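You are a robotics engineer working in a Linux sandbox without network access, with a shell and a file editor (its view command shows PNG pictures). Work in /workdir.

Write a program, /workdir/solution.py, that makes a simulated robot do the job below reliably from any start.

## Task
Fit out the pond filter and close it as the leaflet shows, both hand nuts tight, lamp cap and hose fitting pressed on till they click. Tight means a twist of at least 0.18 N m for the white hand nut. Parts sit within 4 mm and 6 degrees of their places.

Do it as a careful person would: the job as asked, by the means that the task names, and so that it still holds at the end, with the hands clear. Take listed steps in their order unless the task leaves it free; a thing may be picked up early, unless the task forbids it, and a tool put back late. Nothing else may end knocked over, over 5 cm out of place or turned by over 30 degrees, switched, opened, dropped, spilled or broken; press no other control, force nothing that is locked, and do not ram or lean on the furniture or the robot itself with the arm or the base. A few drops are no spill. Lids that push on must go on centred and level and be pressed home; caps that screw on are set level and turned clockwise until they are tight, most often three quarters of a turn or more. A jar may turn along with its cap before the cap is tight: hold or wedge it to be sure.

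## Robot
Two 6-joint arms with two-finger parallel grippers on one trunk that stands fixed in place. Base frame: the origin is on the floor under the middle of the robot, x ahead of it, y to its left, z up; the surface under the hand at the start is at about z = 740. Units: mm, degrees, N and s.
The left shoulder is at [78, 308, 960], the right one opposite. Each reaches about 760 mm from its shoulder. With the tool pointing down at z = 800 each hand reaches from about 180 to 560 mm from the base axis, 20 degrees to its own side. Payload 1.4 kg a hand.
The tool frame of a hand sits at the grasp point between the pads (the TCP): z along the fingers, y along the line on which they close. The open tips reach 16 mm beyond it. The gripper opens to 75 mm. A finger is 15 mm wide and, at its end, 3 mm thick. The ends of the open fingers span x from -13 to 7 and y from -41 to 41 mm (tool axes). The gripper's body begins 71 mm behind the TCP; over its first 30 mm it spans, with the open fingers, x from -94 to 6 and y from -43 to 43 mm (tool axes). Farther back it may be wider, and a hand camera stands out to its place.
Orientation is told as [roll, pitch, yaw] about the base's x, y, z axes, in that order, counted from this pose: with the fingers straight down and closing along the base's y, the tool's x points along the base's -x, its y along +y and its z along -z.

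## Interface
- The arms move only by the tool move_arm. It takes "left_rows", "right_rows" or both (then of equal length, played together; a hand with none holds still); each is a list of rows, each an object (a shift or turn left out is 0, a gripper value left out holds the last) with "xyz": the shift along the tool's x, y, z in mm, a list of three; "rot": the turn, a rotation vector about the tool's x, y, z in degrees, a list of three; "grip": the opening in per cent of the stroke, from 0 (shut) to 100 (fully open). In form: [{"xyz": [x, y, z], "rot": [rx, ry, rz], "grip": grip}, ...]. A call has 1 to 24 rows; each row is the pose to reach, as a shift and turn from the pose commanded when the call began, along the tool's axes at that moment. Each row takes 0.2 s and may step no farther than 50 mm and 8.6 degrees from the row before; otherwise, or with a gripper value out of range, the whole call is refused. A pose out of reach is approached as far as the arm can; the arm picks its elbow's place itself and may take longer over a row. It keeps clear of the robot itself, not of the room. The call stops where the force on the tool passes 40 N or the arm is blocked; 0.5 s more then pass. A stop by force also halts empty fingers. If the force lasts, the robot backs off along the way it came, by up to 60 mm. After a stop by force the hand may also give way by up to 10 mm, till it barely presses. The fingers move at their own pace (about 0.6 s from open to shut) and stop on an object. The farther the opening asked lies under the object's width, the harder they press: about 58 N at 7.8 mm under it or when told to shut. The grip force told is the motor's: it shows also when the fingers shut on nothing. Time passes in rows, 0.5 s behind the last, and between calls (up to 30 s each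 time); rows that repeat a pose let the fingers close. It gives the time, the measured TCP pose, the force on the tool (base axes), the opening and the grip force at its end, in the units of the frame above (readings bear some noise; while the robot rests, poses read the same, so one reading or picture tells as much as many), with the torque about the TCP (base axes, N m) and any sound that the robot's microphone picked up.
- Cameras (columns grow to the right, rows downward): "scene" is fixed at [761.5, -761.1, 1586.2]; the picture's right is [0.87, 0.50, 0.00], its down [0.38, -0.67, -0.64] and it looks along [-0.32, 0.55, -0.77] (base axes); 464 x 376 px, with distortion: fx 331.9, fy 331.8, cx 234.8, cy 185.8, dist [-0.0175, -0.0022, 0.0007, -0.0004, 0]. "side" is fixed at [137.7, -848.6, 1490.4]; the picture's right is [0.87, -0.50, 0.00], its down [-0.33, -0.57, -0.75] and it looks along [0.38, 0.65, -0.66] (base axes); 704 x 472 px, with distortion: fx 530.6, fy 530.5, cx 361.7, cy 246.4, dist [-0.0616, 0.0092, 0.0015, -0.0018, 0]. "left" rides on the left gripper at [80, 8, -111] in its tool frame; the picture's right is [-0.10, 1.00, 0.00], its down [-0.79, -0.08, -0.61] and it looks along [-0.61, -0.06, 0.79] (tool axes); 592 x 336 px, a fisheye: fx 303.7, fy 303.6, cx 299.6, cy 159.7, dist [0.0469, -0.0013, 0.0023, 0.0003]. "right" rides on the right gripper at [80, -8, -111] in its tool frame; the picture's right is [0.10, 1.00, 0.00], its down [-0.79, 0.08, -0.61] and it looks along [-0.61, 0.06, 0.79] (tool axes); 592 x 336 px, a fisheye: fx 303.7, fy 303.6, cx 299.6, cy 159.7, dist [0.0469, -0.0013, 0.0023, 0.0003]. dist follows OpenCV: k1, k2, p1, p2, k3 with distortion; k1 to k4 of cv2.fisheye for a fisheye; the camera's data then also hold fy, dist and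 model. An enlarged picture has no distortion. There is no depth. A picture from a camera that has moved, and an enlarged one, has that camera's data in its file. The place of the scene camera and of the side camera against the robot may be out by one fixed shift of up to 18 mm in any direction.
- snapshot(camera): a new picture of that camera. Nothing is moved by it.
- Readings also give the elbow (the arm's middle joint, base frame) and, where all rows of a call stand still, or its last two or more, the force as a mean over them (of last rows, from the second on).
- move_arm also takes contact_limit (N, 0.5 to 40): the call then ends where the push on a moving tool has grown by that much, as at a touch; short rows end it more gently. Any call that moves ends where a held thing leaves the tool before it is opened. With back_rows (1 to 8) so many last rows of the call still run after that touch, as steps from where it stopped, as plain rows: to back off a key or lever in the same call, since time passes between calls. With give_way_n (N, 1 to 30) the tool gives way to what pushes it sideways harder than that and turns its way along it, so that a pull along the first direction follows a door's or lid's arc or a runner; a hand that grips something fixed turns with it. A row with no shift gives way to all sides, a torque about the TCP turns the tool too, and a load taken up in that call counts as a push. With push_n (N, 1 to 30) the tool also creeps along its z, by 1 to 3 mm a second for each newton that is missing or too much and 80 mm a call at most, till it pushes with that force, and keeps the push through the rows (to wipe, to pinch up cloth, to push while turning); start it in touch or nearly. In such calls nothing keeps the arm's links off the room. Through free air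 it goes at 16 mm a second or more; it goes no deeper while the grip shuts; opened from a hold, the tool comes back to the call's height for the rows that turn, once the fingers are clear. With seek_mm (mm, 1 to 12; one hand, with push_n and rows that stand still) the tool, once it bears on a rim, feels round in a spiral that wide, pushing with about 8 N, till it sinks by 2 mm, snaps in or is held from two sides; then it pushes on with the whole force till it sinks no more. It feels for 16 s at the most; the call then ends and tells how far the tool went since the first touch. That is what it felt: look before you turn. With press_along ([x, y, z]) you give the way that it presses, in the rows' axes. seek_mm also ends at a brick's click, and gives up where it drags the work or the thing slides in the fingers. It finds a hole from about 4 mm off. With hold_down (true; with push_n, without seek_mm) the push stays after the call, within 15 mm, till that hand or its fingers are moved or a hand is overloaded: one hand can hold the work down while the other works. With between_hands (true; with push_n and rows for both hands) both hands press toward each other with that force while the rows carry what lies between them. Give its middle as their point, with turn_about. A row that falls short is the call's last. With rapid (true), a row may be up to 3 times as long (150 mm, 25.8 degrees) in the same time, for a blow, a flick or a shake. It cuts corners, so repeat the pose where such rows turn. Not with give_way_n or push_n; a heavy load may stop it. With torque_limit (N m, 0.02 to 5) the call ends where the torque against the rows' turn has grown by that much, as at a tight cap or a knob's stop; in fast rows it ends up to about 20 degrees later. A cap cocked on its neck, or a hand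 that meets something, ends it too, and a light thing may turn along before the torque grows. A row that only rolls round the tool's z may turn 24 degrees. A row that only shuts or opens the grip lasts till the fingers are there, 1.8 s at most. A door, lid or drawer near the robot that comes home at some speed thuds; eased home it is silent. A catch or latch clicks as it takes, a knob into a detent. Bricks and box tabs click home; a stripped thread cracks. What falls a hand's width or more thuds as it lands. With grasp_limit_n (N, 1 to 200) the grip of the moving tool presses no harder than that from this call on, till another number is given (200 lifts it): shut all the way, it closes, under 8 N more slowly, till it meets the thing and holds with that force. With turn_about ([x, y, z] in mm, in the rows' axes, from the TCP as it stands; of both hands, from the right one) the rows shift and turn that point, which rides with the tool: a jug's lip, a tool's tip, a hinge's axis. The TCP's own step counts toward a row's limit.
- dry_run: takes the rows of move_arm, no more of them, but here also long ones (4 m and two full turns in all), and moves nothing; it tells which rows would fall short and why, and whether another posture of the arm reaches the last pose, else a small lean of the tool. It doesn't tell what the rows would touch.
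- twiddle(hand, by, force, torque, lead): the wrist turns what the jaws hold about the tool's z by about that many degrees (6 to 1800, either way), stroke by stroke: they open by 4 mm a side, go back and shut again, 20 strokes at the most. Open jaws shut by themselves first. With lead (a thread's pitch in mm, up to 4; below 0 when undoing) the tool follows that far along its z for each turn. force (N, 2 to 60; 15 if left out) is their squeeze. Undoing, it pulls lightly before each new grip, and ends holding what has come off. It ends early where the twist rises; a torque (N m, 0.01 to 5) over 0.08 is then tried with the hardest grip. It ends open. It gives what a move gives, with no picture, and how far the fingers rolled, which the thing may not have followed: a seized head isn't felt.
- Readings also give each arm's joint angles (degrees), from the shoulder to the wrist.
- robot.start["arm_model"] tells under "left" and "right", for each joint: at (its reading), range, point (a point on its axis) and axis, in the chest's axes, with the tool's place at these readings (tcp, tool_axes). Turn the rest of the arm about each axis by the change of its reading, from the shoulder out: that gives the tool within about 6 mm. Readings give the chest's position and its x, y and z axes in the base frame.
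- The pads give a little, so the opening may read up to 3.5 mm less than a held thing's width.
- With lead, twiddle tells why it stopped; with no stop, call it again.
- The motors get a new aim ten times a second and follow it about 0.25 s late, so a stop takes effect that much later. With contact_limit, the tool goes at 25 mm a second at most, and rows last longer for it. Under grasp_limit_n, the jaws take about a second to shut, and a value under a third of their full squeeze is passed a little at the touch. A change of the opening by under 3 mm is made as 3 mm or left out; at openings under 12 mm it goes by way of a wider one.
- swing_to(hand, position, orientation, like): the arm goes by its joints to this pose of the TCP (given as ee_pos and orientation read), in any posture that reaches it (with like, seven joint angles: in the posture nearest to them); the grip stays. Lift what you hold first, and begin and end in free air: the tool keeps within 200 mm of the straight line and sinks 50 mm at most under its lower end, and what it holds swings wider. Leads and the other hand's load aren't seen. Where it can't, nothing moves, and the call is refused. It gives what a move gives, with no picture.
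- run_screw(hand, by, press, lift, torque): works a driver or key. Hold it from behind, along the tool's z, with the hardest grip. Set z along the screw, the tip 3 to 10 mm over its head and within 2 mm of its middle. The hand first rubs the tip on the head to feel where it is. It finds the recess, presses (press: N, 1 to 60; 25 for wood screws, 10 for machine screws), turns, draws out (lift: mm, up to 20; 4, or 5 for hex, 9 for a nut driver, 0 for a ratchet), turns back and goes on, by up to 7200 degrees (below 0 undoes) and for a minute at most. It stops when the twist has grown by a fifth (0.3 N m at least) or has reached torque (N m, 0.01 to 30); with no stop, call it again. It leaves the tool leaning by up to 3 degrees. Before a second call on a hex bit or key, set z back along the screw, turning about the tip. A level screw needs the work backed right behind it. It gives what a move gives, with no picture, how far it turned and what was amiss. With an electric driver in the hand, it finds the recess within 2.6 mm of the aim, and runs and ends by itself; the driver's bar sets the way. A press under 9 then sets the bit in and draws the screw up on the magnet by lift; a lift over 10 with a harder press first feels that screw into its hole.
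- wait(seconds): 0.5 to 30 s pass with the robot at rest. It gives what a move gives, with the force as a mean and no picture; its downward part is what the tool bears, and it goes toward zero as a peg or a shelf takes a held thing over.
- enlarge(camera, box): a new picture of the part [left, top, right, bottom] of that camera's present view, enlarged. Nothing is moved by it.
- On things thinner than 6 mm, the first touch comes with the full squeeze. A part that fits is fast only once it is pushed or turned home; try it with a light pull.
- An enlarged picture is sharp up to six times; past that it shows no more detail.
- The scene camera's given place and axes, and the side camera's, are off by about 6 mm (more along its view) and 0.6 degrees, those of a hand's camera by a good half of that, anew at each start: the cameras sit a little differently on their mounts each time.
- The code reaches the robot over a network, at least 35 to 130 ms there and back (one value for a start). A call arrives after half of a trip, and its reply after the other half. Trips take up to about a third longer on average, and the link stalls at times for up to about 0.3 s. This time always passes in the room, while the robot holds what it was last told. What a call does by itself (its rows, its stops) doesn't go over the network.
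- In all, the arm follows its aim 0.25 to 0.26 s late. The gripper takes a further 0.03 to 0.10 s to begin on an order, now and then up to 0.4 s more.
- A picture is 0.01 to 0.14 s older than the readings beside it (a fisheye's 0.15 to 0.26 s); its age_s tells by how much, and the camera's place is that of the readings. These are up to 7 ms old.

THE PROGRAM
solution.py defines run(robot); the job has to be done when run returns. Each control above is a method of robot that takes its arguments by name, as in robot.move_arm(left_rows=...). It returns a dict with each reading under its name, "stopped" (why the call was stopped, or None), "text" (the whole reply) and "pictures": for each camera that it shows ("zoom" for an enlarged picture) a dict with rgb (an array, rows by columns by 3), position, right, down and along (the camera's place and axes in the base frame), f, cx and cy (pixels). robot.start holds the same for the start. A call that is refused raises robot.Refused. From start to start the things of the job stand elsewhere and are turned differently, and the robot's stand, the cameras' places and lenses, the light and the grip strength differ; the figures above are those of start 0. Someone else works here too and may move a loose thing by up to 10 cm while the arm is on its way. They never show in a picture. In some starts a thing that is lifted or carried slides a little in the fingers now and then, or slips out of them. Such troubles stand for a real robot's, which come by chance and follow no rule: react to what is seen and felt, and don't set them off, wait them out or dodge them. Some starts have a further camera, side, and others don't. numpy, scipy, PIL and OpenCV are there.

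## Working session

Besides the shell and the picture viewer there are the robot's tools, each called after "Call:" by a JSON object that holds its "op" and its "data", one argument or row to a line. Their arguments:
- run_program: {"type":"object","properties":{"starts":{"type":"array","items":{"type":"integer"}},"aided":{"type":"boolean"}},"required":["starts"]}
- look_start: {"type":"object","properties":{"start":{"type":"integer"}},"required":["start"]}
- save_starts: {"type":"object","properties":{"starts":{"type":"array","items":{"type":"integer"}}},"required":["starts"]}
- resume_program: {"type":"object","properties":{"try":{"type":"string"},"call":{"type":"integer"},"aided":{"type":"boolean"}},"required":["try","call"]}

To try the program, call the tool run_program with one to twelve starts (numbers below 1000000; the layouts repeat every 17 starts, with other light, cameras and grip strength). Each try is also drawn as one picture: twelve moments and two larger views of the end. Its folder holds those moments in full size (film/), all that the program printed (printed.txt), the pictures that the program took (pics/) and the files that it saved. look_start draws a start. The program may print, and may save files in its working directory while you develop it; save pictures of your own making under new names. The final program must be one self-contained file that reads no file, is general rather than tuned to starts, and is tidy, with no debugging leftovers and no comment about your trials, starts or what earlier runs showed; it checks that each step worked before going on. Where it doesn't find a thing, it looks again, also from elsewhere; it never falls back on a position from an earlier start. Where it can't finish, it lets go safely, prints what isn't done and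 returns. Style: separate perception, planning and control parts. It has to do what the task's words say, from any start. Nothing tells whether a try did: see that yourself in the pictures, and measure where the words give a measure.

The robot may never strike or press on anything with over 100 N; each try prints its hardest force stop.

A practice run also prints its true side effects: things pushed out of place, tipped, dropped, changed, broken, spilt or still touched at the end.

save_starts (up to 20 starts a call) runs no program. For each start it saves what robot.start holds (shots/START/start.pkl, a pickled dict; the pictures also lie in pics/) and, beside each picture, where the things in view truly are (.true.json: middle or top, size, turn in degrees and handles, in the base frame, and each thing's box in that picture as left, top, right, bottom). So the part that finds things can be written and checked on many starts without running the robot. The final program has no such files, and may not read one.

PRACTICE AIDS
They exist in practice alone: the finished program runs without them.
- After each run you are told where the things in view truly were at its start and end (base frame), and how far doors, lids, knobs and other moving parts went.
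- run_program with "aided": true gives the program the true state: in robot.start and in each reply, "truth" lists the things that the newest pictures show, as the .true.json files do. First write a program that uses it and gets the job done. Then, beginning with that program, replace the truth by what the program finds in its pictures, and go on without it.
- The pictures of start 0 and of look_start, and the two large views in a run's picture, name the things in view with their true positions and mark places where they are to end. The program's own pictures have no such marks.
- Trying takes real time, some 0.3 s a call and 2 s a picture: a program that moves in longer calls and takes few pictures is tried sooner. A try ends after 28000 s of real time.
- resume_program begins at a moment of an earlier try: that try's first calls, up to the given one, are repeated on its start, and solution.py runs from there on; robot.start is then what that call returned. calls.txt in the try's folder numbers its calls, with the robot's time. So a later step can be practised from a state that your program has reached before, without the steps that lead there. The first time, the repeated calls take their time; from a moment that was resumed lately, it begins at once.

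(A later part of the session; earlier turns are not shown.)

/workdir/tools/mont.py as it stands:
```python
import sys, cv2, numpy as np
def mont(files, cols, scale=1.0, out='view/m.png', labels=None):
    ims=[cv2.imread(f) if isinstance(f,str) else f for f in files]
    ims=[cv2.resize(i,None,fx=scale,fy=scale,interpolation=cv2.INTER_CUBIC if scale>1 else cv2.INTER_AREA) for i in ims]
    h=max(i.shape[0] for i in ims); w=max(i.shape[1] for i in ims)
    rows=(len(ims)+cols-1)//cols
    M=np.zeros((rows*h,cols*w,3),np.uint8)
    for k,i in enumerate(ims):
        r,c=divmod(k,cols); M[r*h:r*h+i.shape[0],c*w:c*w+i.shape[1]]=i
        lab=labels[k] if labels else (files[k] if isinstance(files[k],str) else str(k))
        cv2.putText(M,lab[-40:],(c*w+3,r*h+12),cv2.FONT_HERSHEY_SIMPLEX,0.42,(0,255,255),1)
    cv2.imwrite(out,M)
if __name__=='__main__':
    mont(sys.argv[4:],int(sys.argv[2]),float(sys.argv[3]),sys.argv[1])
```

```bash
cd /workdir; cat tools/hooks.py tools/lg.sh tools/ed.py tools/calls.py
```

```text
# ---- development only
import pickle, time, sys, os, json, traceback
np.set_printoptions(precision=1, suppress=True, linewidth=200)
DEV = dict(calls=0, time=0.0, out=None, job=None, pic=0)
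class Recorder:
    def __init__(self, robot):
        self._robot = robot; self.start = robot.start; self.Refused = robot.Refused
        self.file = open('replies.pkl', 'wb'); pickle.dump(('start', {}, robot.start), self.file)
    def __getattr__(self, name):
        def call(**k):
            r = getattr(self._robot, name)(**k); DEV['calls'] += 1; DEV['time'] = r.get('time_s', DEV['time'])
            slim = dict(r); slim['pictures'] = {n: {a: b for a, b in p.items() if a != 'rgb'} for n, p in r['pictures'].items() if n == 'zoom'}
            pickle.dump((name, k, slim), self.file); self.file.flush()
            extra = [l for l in r['text'].split('\n') if name != 'enlarge' and not l.startswith(('left', 'right', 'time_s', 'chest'))]
            if r['stopped'] or extra: say('  reply', r['stopped'], extra)
            return r
        return call
def say(*a):
    if DEV['out'] is None: DEV['out'] = open('log.txt', 'w')
    print('%4d %5.0f' % (DEV['calls'], DEV['time']), *[round(float(x), 2) if isinstance(x, (float, np.floating)) else x for x in a], file=DEV['out'], flush=True)
def dump(job):
    W = job.world; nm = lambda h: None if h is None else h.name
    return dict(cov=W.filter.covariance.copy(), values=[u.value.copy() for u in W.filter.unknowns], done=list(job.done), calls=DEV['calls'],
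        things={n: (nm(t.holder), t.placed) for n, t in W.things.items()}, start=DEV['start'],
        limbs={n: (l.angles, l.play, l.opening) for n, l in W.limbs.items()},
        arms={l.name: ((a.drag.values.copy(), a.drag.covariance.copy()), a.command, a.command_is_exact) for l, a in job.rig.arms.items()})
def restore(job, s):
    W = job.world; W.filter.covariance = s['cov']; job.done = s['done']
    for u, v in zip(W.filter.unknowns, s['values']): u.value = v
    for n, (h, p) in s['things'].items(): W.things[n].holder = W.limbs.get(h) or W.things.get(h); W.things[n].placed = p
    for n, l in W.limbs.items():
        l.angles, l.play, l.opening = s['limbs'][n]; a = job.rig.arms[l]; (a.drag.values, a.drag.covariance), a.command, a.command_is_exact = s['arms'][n]
def note(kind, *a):
    if kind == 'track':
        p, thing, f, f.merit, which = a
        if not hasattr(p, 'number'): p.number = DEV['calls']; p.drawn = np.clip(p.rgb[:, :, ::-1], 0, 255).astype(np.uint8).copy()
        if hasattr(f, 'outline'):
            for u, t in zip(f.outline.pixels(inverse(p.frame) @ f.frame), f.trust):
                cv2.circle(p.drawn, tuple(np.round(u * 8).astype(int)), 8, (0, 255, 0) if t > .5 else (0, 0, 255), -1, cv2.LINE_AA, 3)
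        os.makedirs('ov', exist_ok=True); cv2.imwrite('ov/%04d.jpg' % p.number, p.drawn[::-1, ::-1], [cv2.IMWRITE_JPEG_QUALITY, 90])
        s = step_between(thing.frame, f.frame)
        say('   track', p.limb.name[0], thing.name, 'sup %.2f mer %.2f n %d' % (f.support, f.merit, f.count), 'WIDE' * which, s[:3], s[3:] / DEG)
    elif kind in ('inspect', 'left'):
        t = a[0]; e = t.thing.estimate()
        if t.station.holder: e = t.station.holder.estimate().inverse() @ e
        fr = inverse(t.station.local) @ e.frame @ inverse(t.twin); s = step_between(np.eye(4), fr); sd = np.sqrt(np.diag(t.world.filter.doubt(e)))
        say('  ' + kind, t.thing.name, s[:3], s[3:] / DEG, 'sd', sd[:3], sd[3:] / DEG, 'grip', step_between(inverse(t.thing.unknown.value), t.grip) / np.r_[1, 1, 1, DEG, DEG, DEG] if kind == 'inspect' else '')
    elif kind == 'begin':
        job, name = a; say('== BEGIN', name, 'cpu %.0f' % time.process_time())
        pickle.dump(dump(job), open('state_%d.pkl' % DEV['calls'], 'wb'))
        if name == DEV.get('until'): raise SystemExit
    else: say(' ', kind, *a)
def run(robot):
    config = json.load(open('/workdir/dev.json')); DEV['until'] = config.get('until')
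    state = pickle.load(open(config['state'], 'rb')) if 'arm_model' not in robot.start or robot.start['time_s'] > 0 else None
    robot = Recorder(robot)
    if state: robot.start = state['start']; DEV['calls'] = state['calls']
    DEV['start'] = robot.start
    job = DEV['job'] = Job(robot)
    if state: restore(job, state)
    try:
        if 'script' in config: exec(open(config['script']).read(), globals(), dict(job=job, robot=robot))
        else: job.run()
    except SystemExit: pass
    except Exception: say(traceback.format_exc()); print(traceback.format_exc()[-300:])
    pickle.dump(dump(job), open('state_%d.pkl' % DEV['calls'], 'wb'))
    print('done', len(job.done), 'calls', DEV['calls'], 'cpu %.0f' % time.process_time())
#!/bin/bash
# lg.sh run from to : compact log
awk -v a=${2:-0} -v b=${3:-99999} '$1+0>=a && $1+0<=b && $1 ~ /^[0-9]+$/' /workdir/runs/$1/log.txt | awk '{ if ($3=="settle") {n++; last=$0; next} if (n) {sub(/settle/,"settle x" n,last); print last; n=0} print }' | sed -e 's/np.float64//g; s/array//g; s/  */ /g' | cut -c1-${4:-170}
def sub(path, old, new, count=1):
    path = path if "/" in path else "/workdir/src/" + path
    s = open(path).read(); assert old in s, (path, old); open(path, "w").write(s.replace(old, new, count))
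def between(path, start, end, new):
    """replaces from the start marker up to (not including) the end marker (None: to the end of the file)"""
    path = path if "/" in path else "/workdir/src/" + path
    s = open(path).read(); a = s.index(start); b = s.index(end, a + 1) if end else len(s)
    open(path, "w").write(s[:a] + new + s[b:])
import sys; sys.path[:0]=['/workdir/tools']
from dev import *
def load(run):
    L=[]; f=open(run+'/replies.pkl','rb')
    while True:
        try: L.append(pickle.load(f))
        except EOFError: return L
def calls(run):
    L=load(run); st=L[0][2]; limbs={n:Limb(n,st,Filter()) for n in('left','right')}; cmd={}; out=[]
    for i,(name,k,r) in enumerate(L):
        if name=='swing_to':
            n=k['hand']; cmd[n]=pose(k['position'],Rotation.from_euler('xyz',k['orientation'],degrees=True).as_matrix()@FINGERS_DOWN); limbs[n].read(r)
        if name=='move_arm':
            n='left' if 'left_rows' in k else 'right'; l=limbs[n]; q0=l.angles
            Ts=np.array([nudged(cmd[n],np.r_[w['xyz'],np.radians(w['rot'])]) for w in k[n+'_rows']]); cmd[n]=Ts[-1]; l.read(r)
            out.append((i,n,q0/DEG,l.chain.solve(Ts)/DEG,l.angles/DEG,r,l))
    return out
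if __name__=='__main__':
    a,b=map(int,sys.argv[2:4])
    for i,n,q0,cs,q1,r,l in calls(sys.argv[1]):
        if a<=i<=b and len(cs)>2:
            T=l.chain.tool(q1*DEG); w=np.r_[np.array(r.get(n+'_mean force',r[n+'_wrist_force']))@T[:3,:3],np.array(r[n+'_wrist_torque'])@T[:3,:3]*1000]
            tau=l.chain.jacobian(q1*DEG).T@w/1000
            f=lambda v:' '.join('%5.2f'%x for x in v)
            print('%3d'%i,n[0],'want',f((cs[-1]-q0)[1:4]),'| got',f((q1-q0)[1:4]),'| hold-q',f((cs[-2]-q1)[1:4]),'| end-q',f((cs[-1]-q1)[1:4]),'| tau',f(tau[1:4]),'| q',q1[1:4].round())
```

View /workdir/start0/pics/000_side.png

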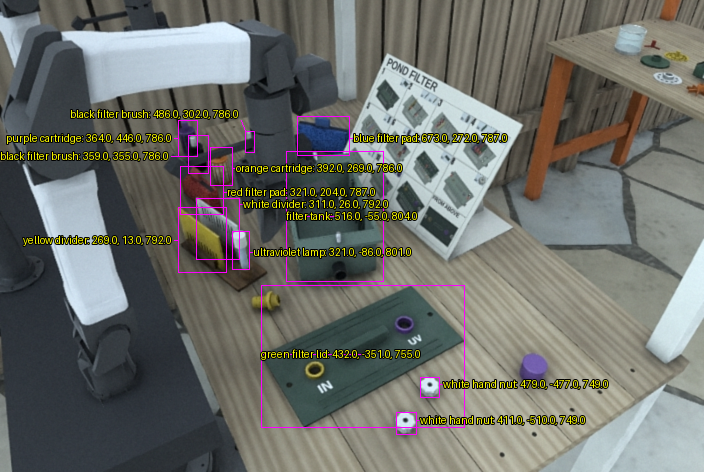

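```bash
cd /workdir; tools/lg.sh 013_start0 0 400 150 | tail -150; ls runs/013_start0 runs/013_start0/film
```

```text
 24 37 == BEGIN yellow divider cpu 15
 24 37 leg ([('left', ([542., -2., 748.]), 30)], (9.7))
 27 56 track l yellow divider sup 0.89 mer 0.89 n 205 [-1.4 -1.2 1.4] [0.1 1.5 0.2]
 29 58 track l yellow divider sup 0.85 mer 0.85 n 204 [-0.2 -0.6 0.1] [-0.1 0.2 0.1]
 29 58 settle x1 [ 0. 0.7 -0.5 0. 0.3 0.1]
 31 60 track l yellow divider sup 0.77 mer 0.77 n 262 [-0.8 -1.4 -0. ] [-0.2 0.1 -0.2]
 32 62 settle x2 [ 0.4 0.3 -0.2 -0.1 -0.1 0. ]
 33 64 shut 3.2 4 36.2
 37 76 track l tank sup 0.98 mer 0.98 n 319 [0.3 2. 1.5] [ 0.3 -0. 0.2]
 37 76 track l yellow divider sup 0.94 mer 0.94 n 179 [ 0.2 -0.3 -1.2] [0.8 0.1 0.3]
 38 76 track r tank sup 0.92 mer 0.92 n 242 [-2.9 -2.2 -1. ] [0. 0.1 0.2]
 38 76 track r yellow divider sup 0.88 mer 0.88 n 321 [-1.4 2.3 -0.3] [ 1.4 -0.4 -0.1]
 38 76 inspect yellow divider [ 1.1 -7. 105.1] [-3.3 0.2 -0.6] sd [0.2 0.2 0.2] [0.1 0.1 0.1] grip [-0.2 -0.1 1.8 -0.1 1.9 -0.2]
 39 79 settle x2 [ 0. -0.6 0.5 0.9 -0.2 -0.1]
 40 79 track l tank sup 0.96 mer 0.96 n 306 [-0.5 1.7 2.5] [0.4 0.2 0. ]
 40 79 track l yellow divider sup 0.92 mer 0.92 n 175 [ 0.1 -0.4 -0.1] [0. 0. 0.]
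 41 79 track r tank sup 0.90 mer 0.90 n 242 [-0.1 0.1 -0.1] [ 0.1 -0. -0. ]
 41 79 track r yellow divider sup 0.87 mer 0.87 n 319 [-0.6 0.5 0.5] [ 0.2 -0.2 -0. ]
 41 79 inspect yellow divider [ 0.4 0.4 101.2] [-1.4 0. 0.2] sd [0.2 0.2 0.2] [0.1 0.1 0.1] grip [-0.5 -0. 1.9 -0.1 2.1 -0.2]
 42 81 settle x2 [-0. -0.7 0.2 0.5 0.1 -0.4]
 43 83 dropped 99 94.19
 44 85 settle x2 [ 0.2 -0.1 -0.4 0.9 -0.1 -0.2]
 45 85 track l tank sup 0.95 mer 0.95 n 303 [-0.2 0.5 0.2] [0.1 0.1 0. ]
 45 85 track l yellow divider sup 0.93 mer 0.93 n 178 [ 0.1 -0.4 -0.1] [-0. 0. 0.]
 46 85 track r tank sup 0.89 mer 0.89 n 249 [-0.1 0.2 -0.1] [ 0. 0. -0.]
 46 85 track r yellow divider sup 0.89 mer 0.89 n 315 [-0.4 0.7 0.5] [ 0.1 -0.1 -0. ]
 46 85 inspect yellow divider [ 0.2 1.1 95.1] [-0.9 -0.1 0.2] sd [0.2 0.2 0.2] [0.1 0.1 0.1] grip [-0.5 -0. 2. -0.1 2.1 -0.2]
 47 87 settle x2 [ 0.4 -0.3 0.2 0.5 0.1 -0.6]
 48 89 dropped 88 80.63
 53 99 press 6.0 [ 1.5 -0.5 9.5 100. 190. -10. ] [505.9 8.1 830.3]
 54 100 seated 1.6
 55 100 track l tank sup 0.80 mer 0.80 n 561 [2.1 1.7 2. ] [ 0.3 -0.1 -0.2]
 56 100 track r tank sup 0.95 mer 0.95 n 271 [ 0.1 0.1 -0.2] [ 0. 0.1 -0. ]
 56 100 track r yellow divider sup 0.90 mer 0.90 n 204 [-0.2 0.5 0.7] [ 0.2 0.1 -0.2]
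 56 100 inspect yellow divider [-0.2 -0.1 0.3] [0.3 0. 0. ] sd [0.2 0.2 0.2] [0.1 0.1 0.1] grip [-0.4 0. 1.5 -0.1 2.2 -0.2]
 60 105 track l tank sup 0.84 mer 0.84 n 367 [-0.1 1. 0.6] [ 0.2 -0. 0.1]
 60 105 track l yellow divider sup 0.87 mer 0.71 n 179 [-0.4 0.1 0.1] [-0. 0.1 -0.1]
 61 105 track r tank sup 0.95 mer 0.95 n 335 [ 0.2 0.1 -0.2] [ 0. 0.1 -0. ]
 61 105 track r yellow divider sup 0.96 mer 0.96 n 246 [ 0.1 0.6 -0.1] [ 0.4 -0.1 -0.1]
 61 105 left yellow divider [ 0.1 -0.6 0.5] [-0.1 -0. -0.2] sd [0.4 0.3 0.4] [0.2 0.1 0.3] grip 
 61 105 == BEGIN white divider cpu 19
 61 105 leg ([('right', ([ 507., -102., 747.]), 15)], (6.4))
 65 114 track r white divider sup 0.99 mer 0.99 n 258 [-4. 1.2 1.5] [0.3 0.3 0. ]
 67 116 track r white divider sup 0.99 mer 0.99 n 253 [-1.5 2.1 0.4] [0.3 0. 0.2]
 67 116 settle x1 [-0.5 0.1 -0.2 0.1 0. -0. ]
 69 119 track r white divider sup 0.90 mer 0.90 n 265 [-0.5 1.6 0.4] [0.1 0.1 0. ]
 69 119 settle x1 [-0.1 -0.1 -1. -0. 0.1 -0. ]
 70 120 shut 3.2 4 36.2
 75 135 track r tank sup 1.00 mer 1.00 n 272 [-1.3 0.8 0.6] [0.4 0.1 0.1]
 75 135 track r white divider sup 0.87 mer 0.87 n 152 [-0.1 -2.7 2.1] [-0.9 0.2 0.1]
 76 135 track l tank sup 0.80 mer 0.80 n 275 [-2. 3. 2.8] [ 0.2 -0.2 0.5]
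 76 135 track l white divider sup 0.97 mer 0.97 n 278 WIDE [ 0.3 2.1 -3.1] [ 0.7 -0.3 -0.2]
 76 135 inspect white divider [ -0.7 -1.9 110.9] [-0.5 -0.2 0. ] sd [0.5 0.3 0.2] [0.1 0.2 0.1] grip [ 1.2 -0.1 2.4 0.2 0.3 0.1]
 78 139 settle x2 [-0.5 0.8 -0.6 0.3 0.7 0.2]
 79 139 track r tank sup 0.99 mer 0.99 n 264 [ 1.2 -1.6 -1.1] [-0. -0.2 -0. ]
 79 139 track r white divider sup 0.87 mer 0.87 n 154 [-0.4 -0.4 1. ] [-0.5 0.2 0.2]
 80 139 track l tank sup 0.77 mer 0.77 n 197 [ 0.5 -0.3 0.3] [-0.1 -0.1 0.1]
 80 139 track l white divider sup 0.96 mer 0.96 n 281 [-0.2 1.2 -0.3] [ 0.5 -0. -0.1]
 80 139 inspect white divider [ 0.4 1.1 108.3] [ 0.4 -0.2 -0.4] sd [0.2 0.2 0.2] [0.1 0.1 0.1] grip [ 0.8 0.1 1.6 -0. 0.2 0.1]
 83 144 settle x4 [ 0.7 -0.1 -0.4 0.2 0.1 0.4]
 84 146 dropped 99 94.24
 84 146 settle x1 [-0.2 0.1 -0.1 0.8 0.8 0.2]
 85 146 track r tank sup 0.99 mer 0.99 n 265 [-0.4 0.2 -0.2] [ 0.1 0. -0. ]
 85 146 track r white divider sup 0.87 mer 0.87 n 157 [ 0. -0.5 0.6] [-0.3 0. 0. ]
 86 146 track l tank sup 0.68 mer 0.68 n 244 [0.2 0.9 1. ] [ 0. -0. 0.1]
 86 146 track l white divider sup 0.90 mer 0.90 n 280 [ 0.1 1.3 -0.6] [ 0.4 -0. -0.1]
 86 146 inspect white divider [-0.4 0.3 94.2] [-0.6 -0.7 -0.3] sd [0.2 0.2 0.2] [0.1 0.1 0.1] grip [0.6 0.2 1.5 0. 0.1 0.1]
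 89 152 settle x4 [-0.1 0.4 0.3 0.8 0.8 0.5]
 90 154 dropped 88 82.23
 95 164 press 6.0 [ 3. 1.3 9.4 -10. 110. 20. ] [ 503.7 -101.6 829.4]
 96 165 seated -0.97
 97 165 track r tank sup 0.77 mer 0.77 n 344 [-1.5 -1. -1.1] [ 0.1 -0.1 0. ]
 97 165 track r white divider sup 0.94 mer 0.94 n 96 [ 0.1 -0.4 0.4] [-0.3 -0. -0. ]
 98 165 track l tank sup 0.77 mer 0.77 n 558 WIDE [0.5 3.5 0.2] [ 0.3 -0. -0.1]
 98 165 track l white divider sup 0.97 mer 0.97 n 106 [0.1 0.8 0.6] [ 0.6 0. -0.1]
 98 165 inspect white divider [-0.8 -1.8 0.7] [0.1 0.2 0.1] sd [0.5 0.4 0.2] [0.1 0.1 0.1] grip [ 0.6 0.1 0.9 0. -0.2 0.1]
 102 171 track r tank sup 0.43 mer 0.43 n 269 [-0.5 -8.7 -6.4] [-1.1 -0.2 -0.2]
 102 171 track r white divider sup 0.74 mer 0.74 n 219 [-0.9 -1.4 -0.2] [-0. -0.1 0. ]
 103 171 track l tank sup 0.79 mer 0.79 n 606 [-0.4 0.1 0.4] [0. 0. 0.]
 103 171 track l white divider sup 1.00 mer 1.00 n 137 [0. 0.1 0.3] [-0. 0.1 -0. ]
 103 171 left white divider [-0.9 -2. 0.9] [0.2 0.2 0. ] sd [0.8 0.7 0.3] [0.2 0.4 0.5] grip 
 103 171 == BEGIN brush 1 cpu 22
 103 171 leg ([('left', ([597., 10., 748.]), 45)], (14.0))
 106 176 track l brush 1 sup 0.58 mer 0.58 n 171 [ 3. -0.7 0.8] [ 0.2 0. -0.2]
 108 178 track l brush 1 sup 0.58 mer 0.58 n 187 [-0.6 -0.2 -1.2] [-0.1 0.3 -0. ]
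 108 178 settle x1 [ 0.6 -0.6 0.4 0. 0. -0.1]
 110 180 track l brush 1 sup 0.57 mer 0.57 n 197 [-0. 1. -0.9] [0.1 0.2 0.1]
 110 180 settle x1 [ 0.5 0.8 -0.9 0.1 0.1 0. ]
 111 182 shut 13.9 15 33.5
 117 200 track l tank sup 0.93 mer 0.93 n 170 [-2.3 -2.1 0.3] [-0.2 0.3 0.3]
 117 200 track l brush 1 sup 0.78 mer 0.78 n 172 [0.7 0.3 0. ] [ 0.2 -0.3 -0. ]
 118 200 track r tank sup 0.85 mer 0.85 n 302 [-0.2 -2.3 -1. ] [-0.4 0.1 -0.1]
 118 200 track r brush 1 sup 0.87 mer 0.87 n 141 [-0.5 0.6 0.8] [-0.1 -0.3 0.1]
 118 200 inspect brush 1 [ 4.9 5.1 111. ] [ 0.9 -0.3 -0.5] sd [0.2 0.2 0.2] [0.1 0.1 0.7] grip [ 0.5 0. 1.1 -0.2 -0.3 0.2]
 119 202 settle x1 [ 0.3 0.6 0.2 0.5 -0.3 -0. ]
 120 204 dropped 99 94.03
 123 210 settle x1 [ 0. 0.9 -0.1 0.5 -0. -0. ]
 124 210 track l tank sup 0.81 mer 0.81 n 275 [ 1.5 -1.1 0.4] [ 0. 0.2 -0.1]
 124 210 track l brush 1 sup 0.60 mer 0.60 n 173 [ 0.3 -0.1 -0.2] [-0. -0.2 -0. ]
 125 210 track r tank sup 0.89 mer 0.89 n 302 [ 0.2 -0.3 -0.6] [-0.1 0.1 -0.1]
 125 210 track r brush 1 sup 0.78 mer 0.78 n 72 WIDE [ 3.7 -1.1 0.8] [-0.6 -3. -0. ]
 125 210 inspect brush 1 [-1.4 5.2 33.4] [ 3.1 -0. 0.1] sd [0.3 0.6 0.3] [0.3 0.2 1.2] grip [ 1.2 -0.1 0.3 0.3 -3.6 -0.2]
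 127 215 settle x3 [-0.8 -0.1 -0.3 -0.6 -0.4 0.1]
 128 217 dropped 27 25.35
 129 219 press 6.0 [ 2.6 -0.6 3.4 -60. 130. -20. ] [581.3 12.3 838.2]
 130 220 pushed 27 3.46
 132 224 press 5.0 [ 1.4 -1. 8. 0. 90. 0. ] [582.8 11.7 835.4]
 133 225 press 10.0 [ 1.8 -1.2 13.4 30. 90. 10. ] [581.3 11.8 834.3]
 134 227 seated 0.69
 135 227 track l tank sup 0.78 mer 0.78 n 218 [-0.9 -0.7 -0.5] [-0.1 -0.2 0.1]
 135 227 track l brush 1 sup 0.60 mer 0.60 n 156 [-0.7 -0.1 0.1] [-0.1 0.1 -0. ]
 136 227 track r tank sup 0.91 mer 0.91 n 251 [ 0.3 -0.5 -0.6] [-0. 0. 0.]
 136 227 inspect brush 1 [ 1.9 -5.5 1.7] [-0.8 -0.2 -0.5] sd [0.4 0.3 0.2] [0.1 0.2 1.2] grip [ 1.5 -0. -0.2 0.3 -3.5 -0.3]
 140 233 track l tank sup 0.96 mer 0.96 n 277 [-1. -0.3 0.5] [-0. 0.3 0. ]
 140 233 track l brush 1 sup 0.75 mer 0.75 n 171 [ 3.4 2. -0.8] [0.8 0.5 0.1]
 141 233 track r tank sup 0.94 mer 0.94 n 329 [ 0.2 -0.3 -0.3] [ 0. 0.1 -0. ]
 141 233 track r brush 1 sup 0.85 mer 0.85 n 43 [ 1.9 -0.1 0.1] [ 0.8 -0.5 -0. ]
 141 233 left brush 1 [-1. -1.3 1.3] [-1.3 1.4 -0.4] sd [0.4 0.5 0.3] [0.3 0.3 1.5] grip 
 141 233 == BEGIN brush 2 cpu 25
 141 233 leg ([('left', ([510., 39., 747.]), 23)], (8.3))
 144 237 track l brush 2 sup 0.63 mer 0.63 n 218 [-1.4 0.9 -2.1] [0.1 0.4 0.1]
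 146 240 track l brush 2 sup 0.60 mer 0.60 n 244 [-0.8 0.6 -0.9] [0.2 0.1 0. ]
 146 240 settle x1 [ 0.5 -0.7 0.6 -0. -0.1 0. ]
 148 242 track l brush 2 sup 0.61 mer 0.61 n 246 [-0. 0.3 -0.6] [0.1 0. 0. ]
 151 247 settle x4 [-0.6 -0.3 1. 0.1 0.2 -0.4]
 152 249 shut 13.9 15 33.8
 156 259 track l tank sup 0.86 mer 0.86 n 278 [-2.9 -0.4 0.7] [-0.1 -0. 0.2]
 156 259 track l brush 2 sup 0.62 mer 0.62 n 212 [ 1.5 0.4 -0.6] [ 0.2 -0.7 0. ]
 157 259 track r tank sup 0.80 mer 0.80 n 262 [-1.4 -2. 0. ] [-0.2 0.1 0.1]
 157 259 track r brush 2 sup 0.81 mer 0.81 n 172 [-1.2 0.1 0.6] [-0. 0.1 0. ]
 157 259 inspect brush 2 [ 3.9 1. 117.7] [ 1.1 -0.1 -0.1] sd [0.2 0.2 0.2] [0.1 0.1 0.7] grip [ 0.2 0.1 -1. -0. -0.3 0. ]
 159 264 settle x2 [ 0.3 0.6 -0.3 0.3 0.2 -0.1]
 160 266 dropped 99 92.82
 164 274 settle x2 [ 0.7 0.3 0.4 0.4 0.2 -0. ]
 165 274 track l tank sup 0.75 mer 0.75 n 474 [-0.2 -0.5 0.4] [-0.1 0.1 0.2]
 165 274 track l brush 2 sup 0.69 mer 0.69 n 116 WIDE [-3.4 -4.9 -1.5] [-3.7 3.9 -0. ]
 166 274 track r tank sup 0.74 mer 0.74 n 301 [-0.3 -0.6 -1.1] [-0.1 -0. -0. ]
 166 274 track r brush 2 sup 0.70 mer 0.70 n 100 WIDE [ 3.7 -0.1 1.4] [ 0.5 -4.8 -0.2]
 166 274 inspect brush 2 [ 4. 1.5 30.9] [ 0.2 -3.8 5.7] sd [0.3 0.5 0.3] [0.3 0.2 1.6] grip [ 1.2 0.4 -0.9 3.1 -0.3 -1.2]
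 167 277 settle x2 [ 0.4 0. 0.3 -0.2 0.1 -0.1]
 168 279 dropped 27 21.91
 170 282 press 5.0 [ 0.9 -0.2 8.1 -60. -70. 20. ] [504.6 37.9 834.7]
 171 284 press 10.0 [ -1.7 0.7 12.8 -110. -140. -10. ] [503.6 37.7 834.1]
 172 285 seated 1.0
 173 285 track l tank sup 0.84 mer 0.84 n 521 [ 0.8 -0.8 1.7] [-0.1 -0.2 -0.2]
 173 285 track l brush 2 sup 0.75 mer 0.73 n 21 [1.3 0.2 1.1] [ 0.3 -0.5 -0.1]
 174 285 track r tank sup 0.70 mer 0.70 n 244 [-0. -0.2 -0.6] [-0. -0. -0.]
 174 285 track r brush 2 sup 0.67 mer 0.67 n 12 WIDE [-13. -2.6 1.2] [-1.5 8. 0.4]
 174 285 inspect brush 2 [ 3.4 -11.1 2.9] [-7.5 0.2 0.3] sd [1.4 1.4 0.6] [1. 1.4 1.9] grip [ 0. 0.1 -4. 2.4 7.2 -1. ]
 174 285 Traceback (most recent call last):
runs/013_start0:
calls.txt
film
film.png
log.txt
ov
pics
printed.txt
replies.pkl
solution.py
state_103.pkl
state_141.pkl
state_174.pkl
state_24.pkl
state_61.pkl

runs/013_start0/film:
00_0s.png
01_18s.png
02_37s.png
03_72s.png
04_91s.png
05_114s.png
06_128s.png
07_150s.png
08_178s.png
09_210s.png
10_251s.png
11_285s.png
```

```bash
cd /workdir; ls runs/013_start0/ov | tr '\n' ' '; python tools/mont.py view/m.png 3 0.75 runs/013_start0/ov/0106.jpg runs/013_start0/ov/0110.jpg runs/013_start0/ov/0118.jpg runs/013_start0/ov/0157.jpg runs/013_start0/ov/0165.jpg runs/013_start0/ov/0166.jpg
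```

```text
0027.jpg 0029.jpg 0031.jpg 0037.jpg 0038.jpg 0040.jpg 0041.jpg 0045.jpg 0046.jpg 0055.jpg 0056.jpg 0060.jpg 0061.jpg 0065.jpg 0067.jpg 0069.jpg 0075.jpg 0076.jpg 0079.jpg 0080.jpg 0085.jpg 0086.jpg 0097.jpg 0098.jpg 0102.jpg 0103.jpg 0106.jpg 0108.jpg 0110.jpg 0117.jpg 0118.jpg 0124.jpg 0125.jpg 0135.jpg 0136.jpg 0140.jpg 0141.jpg 0144.jpg 0146.jpg 0148.jpg 0156.jpg 0157.jpg 0165.jpg 0166.jpg 0173.jpg 0174.jpg 
```

View /workdir/view/m.png

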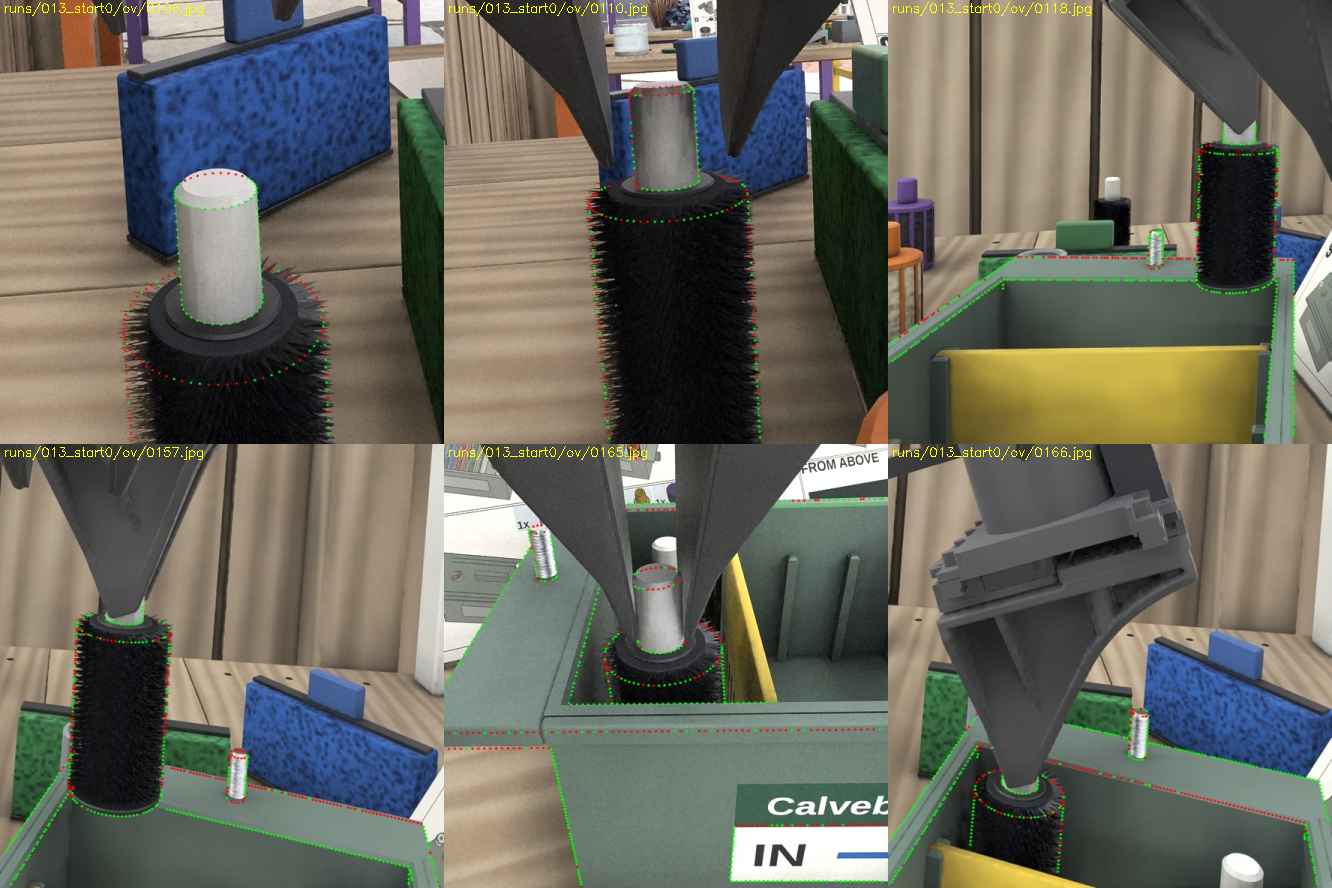

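```bash
cd /workdir; cat tools/geo.py tools/dev.py; cat exp/t13.py; ls exp
```

```text
from dev import *
def georefine(make,P,views,free,rounds=3,reach=(8,5,4),cov=spread(1.5,0.4),prior=3.0):
    """views: list of dict(pic,frame,others); frames are refitted."""
    P=dict(P)
    for rd in range(rounds):
        data=[]; cache={}
        for v in views:
            a=v.get('arg',())
            if a not in cache: cache[a]=make(P,*a),[make({**P,k:P[k]+1e-4},*a) for k in free]
            S,Ss=cache[a]
            c=v.get('cov',cov)
            f=Fit(v['pic'],S,v['frame'],c,v['others']); v['support']=f.support; v['fit']=f
            if f.support<0.35: continue
            v['frame']=f.frame
            o=Outline(v['pic'],S,f.frame,v['others'],spacing=3); eye=inverse(o.view)[:3,3]; E=S.edges(eye)[:,:3]
            from scipy.spatial import cKDTree
            idx=cKDTree(E).query(o.points)[1]; M=o.motion(o.view); sl=np.einsum('pi,pij->pj',o.across,M)
            G=[]
            for s in Ss:
                E2=s.edges(eye)[:,:3]
                G.append(((E2[idx]-E[idx])*sl[:,:3]).sum(1)/1e-4 if E2.shape==E.shape else 0*idx)
            data.append((sl,np.array(G).T,*o.candidates(reach[min(rd,len(reach)-1)]),np.linalg.inv(c+1e-10*np.eye(6))))
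        g=np.zeros(len(free)); xs=[np.zeros(6) for d in data]; r=reach[min(rd,len(reach)-1)]
        for w in (r/2,r/2,r/3,r/3,r/4,1.2,1,.8,.8,.8):
            H=np.eye(len(free))/prior**2; b=-g/prior**2; keep=[]
            for (sl,G,off,wt,pr),x in zip(data,xs):
                m=off-(sl@x+G@g)[:,None]; sh=wt*np.exp(-.5*(m/w)**2); t=sh.sum(1); pull=(sh*m).sum(1)/(t+1e-9); W=t/(t+.08)/w**2*0.2
                A=np.linalg.inv(sl.T@(W[:,None]*sl)+pr); Bm=sl.T@(W[:,None]*G); bx=sl.T@(W*pull)-pr@x
                H+=G.T@(W[:,None]*G)-Bm.T@A@Bm; b+=G.T@(W*pull)-Bm.T@A@bx; keep.append((A,Bm,bx))
            d=np.linalg.solve(H,b); g+=d
            for x,(A,Bm,bx) in zip(xs,keep): x+=A@(bx-Bm@d)
        for k,d in zip(free,g): P[k]+=d
        sd=np.sqrt(np.diag(np.linalg.inv(H)))
        if rd==rounds-1: print(len(data),'views, support %.2f'%np.mean([v['support'] for v in views]),' '.join('%s=%.2f(%.2f)'%(k,P[k],s) for k,s in zip(free,sd)))
    return P
def aspic(p): return dict(rgb=np.clip(p.rgb,0,255).astype(np.uint8),position=p.frame[:3,3],right=p.frame[:3,0],down=p.frame[:3,1],along=p.frame[:3,2],f=p.focal,cx=p.middle[0],cy=p.middle[1])

def pinhole(p,f=300,size=(592,400)):
    if 'dist' not in p: return p
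    K=np.array([[p['f'],0,p['cx']],[0,p['fy'],p['cy']],[0,0,1]]); N=np.array([[f,0,size[0]/2],[0,f,size[1]/2],[0,0,1.]])
    m=(cv2.fisheye if len(p['dist'])==4 else cv2).initUndistortRectifyMap(K,np.array(p['dist'],float),np.eye(3),N,size,cv2.CV_32FC1)
    q={k:v for k,v in p.items() if k!='dist'}; q.update(rgb=cv2.remap(p['rgb'],*m,cv2.INTER_CUBIC,borderMode=cv2.BORDER_REPLICATE),f=f,cx=size[0]/2,cy=size[1]/2); return q
def grouped(make,P,views,free,reach=(5,4,4),prior=3.0):
    """views share a step per v['group'] (in the body's axes); v['cov'] is the prior of the step about v['frame0']."""
    from scipy.spatial import cKDTree
    P=dict(P); gs=sorted({v['group'] for v in views}); n=len(free); N=n+6*len(gs)
    for r in reach:
        data=[]; cache={}
        for v in views:
            a=v.get('arg',())
            if a not in cache: cache[a]=make(P,*a),[make({**P,k:P[k]+1e-4},*a) for k in free]
            S,Ss=cache[a]; o=Outline(v['pic'],S,v['frame'],v['others'],spacing=3); eye=inverse(o.view)[:3,3]; E=S.edges(eye)[:,:3]
            idx=cKDTree(E).query(o.points)[1]; sl=np.einsum('pi,pij->pj',o.across,o.motion(o.view)); A=np.zeros((len(sl),N))
            for k,s in enumerate(Ss):
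                E2=s.edges(eye)[:,:3]
                if E2.shape==E.shape: A[:,k]=((E2[idx]-E[idx])*sl[:,:3]).sum(1)/1e-4
            j=n+6*gs.index(v['group']); A[:,j:j+6]=sl; data.append((A,*o.candidates(r))); v['outline']=o
        A,off,wt=(np.vstack(d) for d in zip(*data)); pr=np.eye(N)/prior**2; x0=np.zeros(N)
        for v in views:
            j=n+6*gs.index(v['group']); pr[j:j+6,j:j+6]=np.linalg.inv(v['cov']+1e-10*np.eye(6)); x0[j:j+6]=step_between(v['frame0'],v['frame'])
        x=np.zeros(N)
        for w in (r/2,r/2,r/3,r/3,r/4,1.2,1,.8,.8,.8):
            m=off-(A@x)[:,None]; sh=wt*np.exp(-.5*(m/w)**2); t=sh.sum(1); pull=(sh*m).sum(1)/(t+1e-9); W=t/(t+.08)/w**2*0.2
            H=A.T@(W[:,None]*A)+pr; x+=np.linalg.solve(H,A.T@(W*pull)-pr@(x+x0))
        for k,d in zip(free,x): P[k]+=d
        for v in views: j=n+6*gs.index(v['group']); v['frame']=nudged(v['frame'],x[j:j+6])
    print('inl %.2f'%np.mean(t>.1),' '.join('%s=%.2f(%.2f)'%(k,P[k],s) for k,s in zip(free,np.sqrt(np.diag(np.linalg.inv(H))))))
    return P
import sys,glob,pickle,time,json
sys.path.insert(0,'/workdir/tools')
from mont import mont
import types
def source(): return ''.join(open(f).read() for f in sorted(glob.glob('/workdir/src/*.py')))
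import linecache
_s=source(); open('/tmp/sol_dev.py','w').write(_s)
def note(*a): pass
exec(compile(_s,'/tmp/sol_dev.py','exec'),globals())
np.set_printoptions(precision=2,suppress=True,linewidth=170)
def draw(pic,fits=(),outlines=(),scale=1,raw=False):
    im=np.clip((pic.raw if raw else pic.rgb)[:,:,::-1],0,255).astype(np.uint8).copy()
    im=cv2.resize(im,None,fx=scale,fy=scale,interpolation=cv2.INTER_CUBIC)
    for f in fits:
        if not hasattr(f,'outline'): continue
        for u,t in zip(f.outline.pixels(inverse(pic.frame)@f.frame),f.trust):
            cv2.circle(im,tuple(np.round(((u+.5)*scale-.5)*8).astype(int)),8,(0,255,0) if t>.5 else (0,0,255),-1,cv2.LINE_AA,3)
    for o in outlines:
        for u in o.pixels(o.view): cv2.circle(im,tuple(np.round(((u+.5)*scale-.5)*8).astype(int)),6,(255,255,0),-1,cv2.LINE_AA,3)
    return im
def shape_of(name):
    c=name.split()[0]
    for k,f in (('tank',tank_shape),('lid',lid_shape),('brush',brush_shape),('standpipe',standpipe_shape),('lamp',lamp_shape),('nut',nut_shape)):
        if k in name: return f()
    if 'divider' in name: return divider_shape(c,(6,42) if c=='yellow' else (44,80))
    for k,f in (('pad',pad_shape),('cartridge',cartridge_shape)):
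        if k in name: return f(c)
def truth_bodies(T):
    return {t['name']+str(i):(shape_of(t['name']),upright([*t['centre'][:2],t['foot_top_z'][0]],t['yaw']*DEG)) for i,t in enumerate(T)}
def replay(path,shapes):
    """yields (map, picture) for each enlarge of a Recorder log"""
    L=pickle.load(open(path,'rb')); W=Map(L[0][2],shapes)
    def gen():
        for name,k,r in L[1:]:
            if name=='enlarge': yield W.picture(W.limbs[k['camera']],r['pictures']['zoom'])
            elif 'left_ee_pos' in r:
                for n,l in W.limbs.items():
                    if n+'_rows' in k or k.get('hand')==n: l.read(r)
    return W,gen()
def aspic(p): return dict(rgb=np.clip(p.rgb,0,255).astype(np.uint8),position=p.frame[:3,3],right=p.frame[:3,0],down=p.frame[:3,1],along=p.frame[:3,2],f=p.focal,cx=p.middle[0],cy=p.middle[1])
def overlay_map(W,p,scale=1):
    return np.ascontiguousarray(draw(p,outlines=[Outline(p,t.shape,t.frame,W.bodies(p,t)) for t in W.things.values() if t.known],scale=scale)[::-1,::-1])
import sys; sys.path[:0]=['/workdir/exp']
from t11 import *
import os
def mapped(s):
    f=f'/tmp/map{s}.pkl'
    W,gen=replay(f'runs/008_start{s}/log.pkl',parts)
    if not os.path.exists(f):
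        V,P=test(s); pickle.dump(({n:t.frame for n,t in V.things.items()},{n:l.errors.value for n,l in V.limbs.items()}),open(f,'wb'))
    F,E=pickle.load(open(f,'rb')); list(gen)
    for n in F: W.put(W.things[n],F[n],spread(1,.2))
    for n in E: W.limbs[n].errors.value=E[n]
    return W
if __name__=='__main__':
  for s in map(int,sys.argv[1:]):
    W=mapped(s); T=W.things; print('== start',s,T['tank'].frame[:2,3],yaw_of(T['tank'].frame)/DEG)
    for n,tg in seats(T).items():
        t0=time.time(); t=T[n]
        t.route=None; leg=first_leg(W,t,Station(None,t.frame),tg,askew_rests(T['tank']) if n=='lid' else [])
        r=t.route
        print(' %-16s'%n,t.frame[:2,3].round(),'%.1fs'%(time.time()-t0),r and (' > '.join('%s %s %d'%(a[0],p[:2],k) for a,p,k in r[0]),float(r[1])))
        W.put(t,tg.local,spread(1,.2),tg.holder)
base.py
e1.py
e2.py
e3.py
e4.py
e5.py
e6.py
e7.py
e8.py
shapes1.py
t1.py
t10.py
t11.py
t12.py
t13.py
t14.py
t15.py
t2.py
t2b.py
t3.py
t4.py
t5.py
t6.py
t7.py
t8.py
t9.py
```

```bash
cd /workdir; python tools/mont.py view/m.png 2 1.2 runs/013_start0/ov/0165.jpg runs/013_start0/ov/0097.jpg runs/013_start0/ov/0098.jpg runs/013_start0/ov/0102.jpg
```

```text
(no output)
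```

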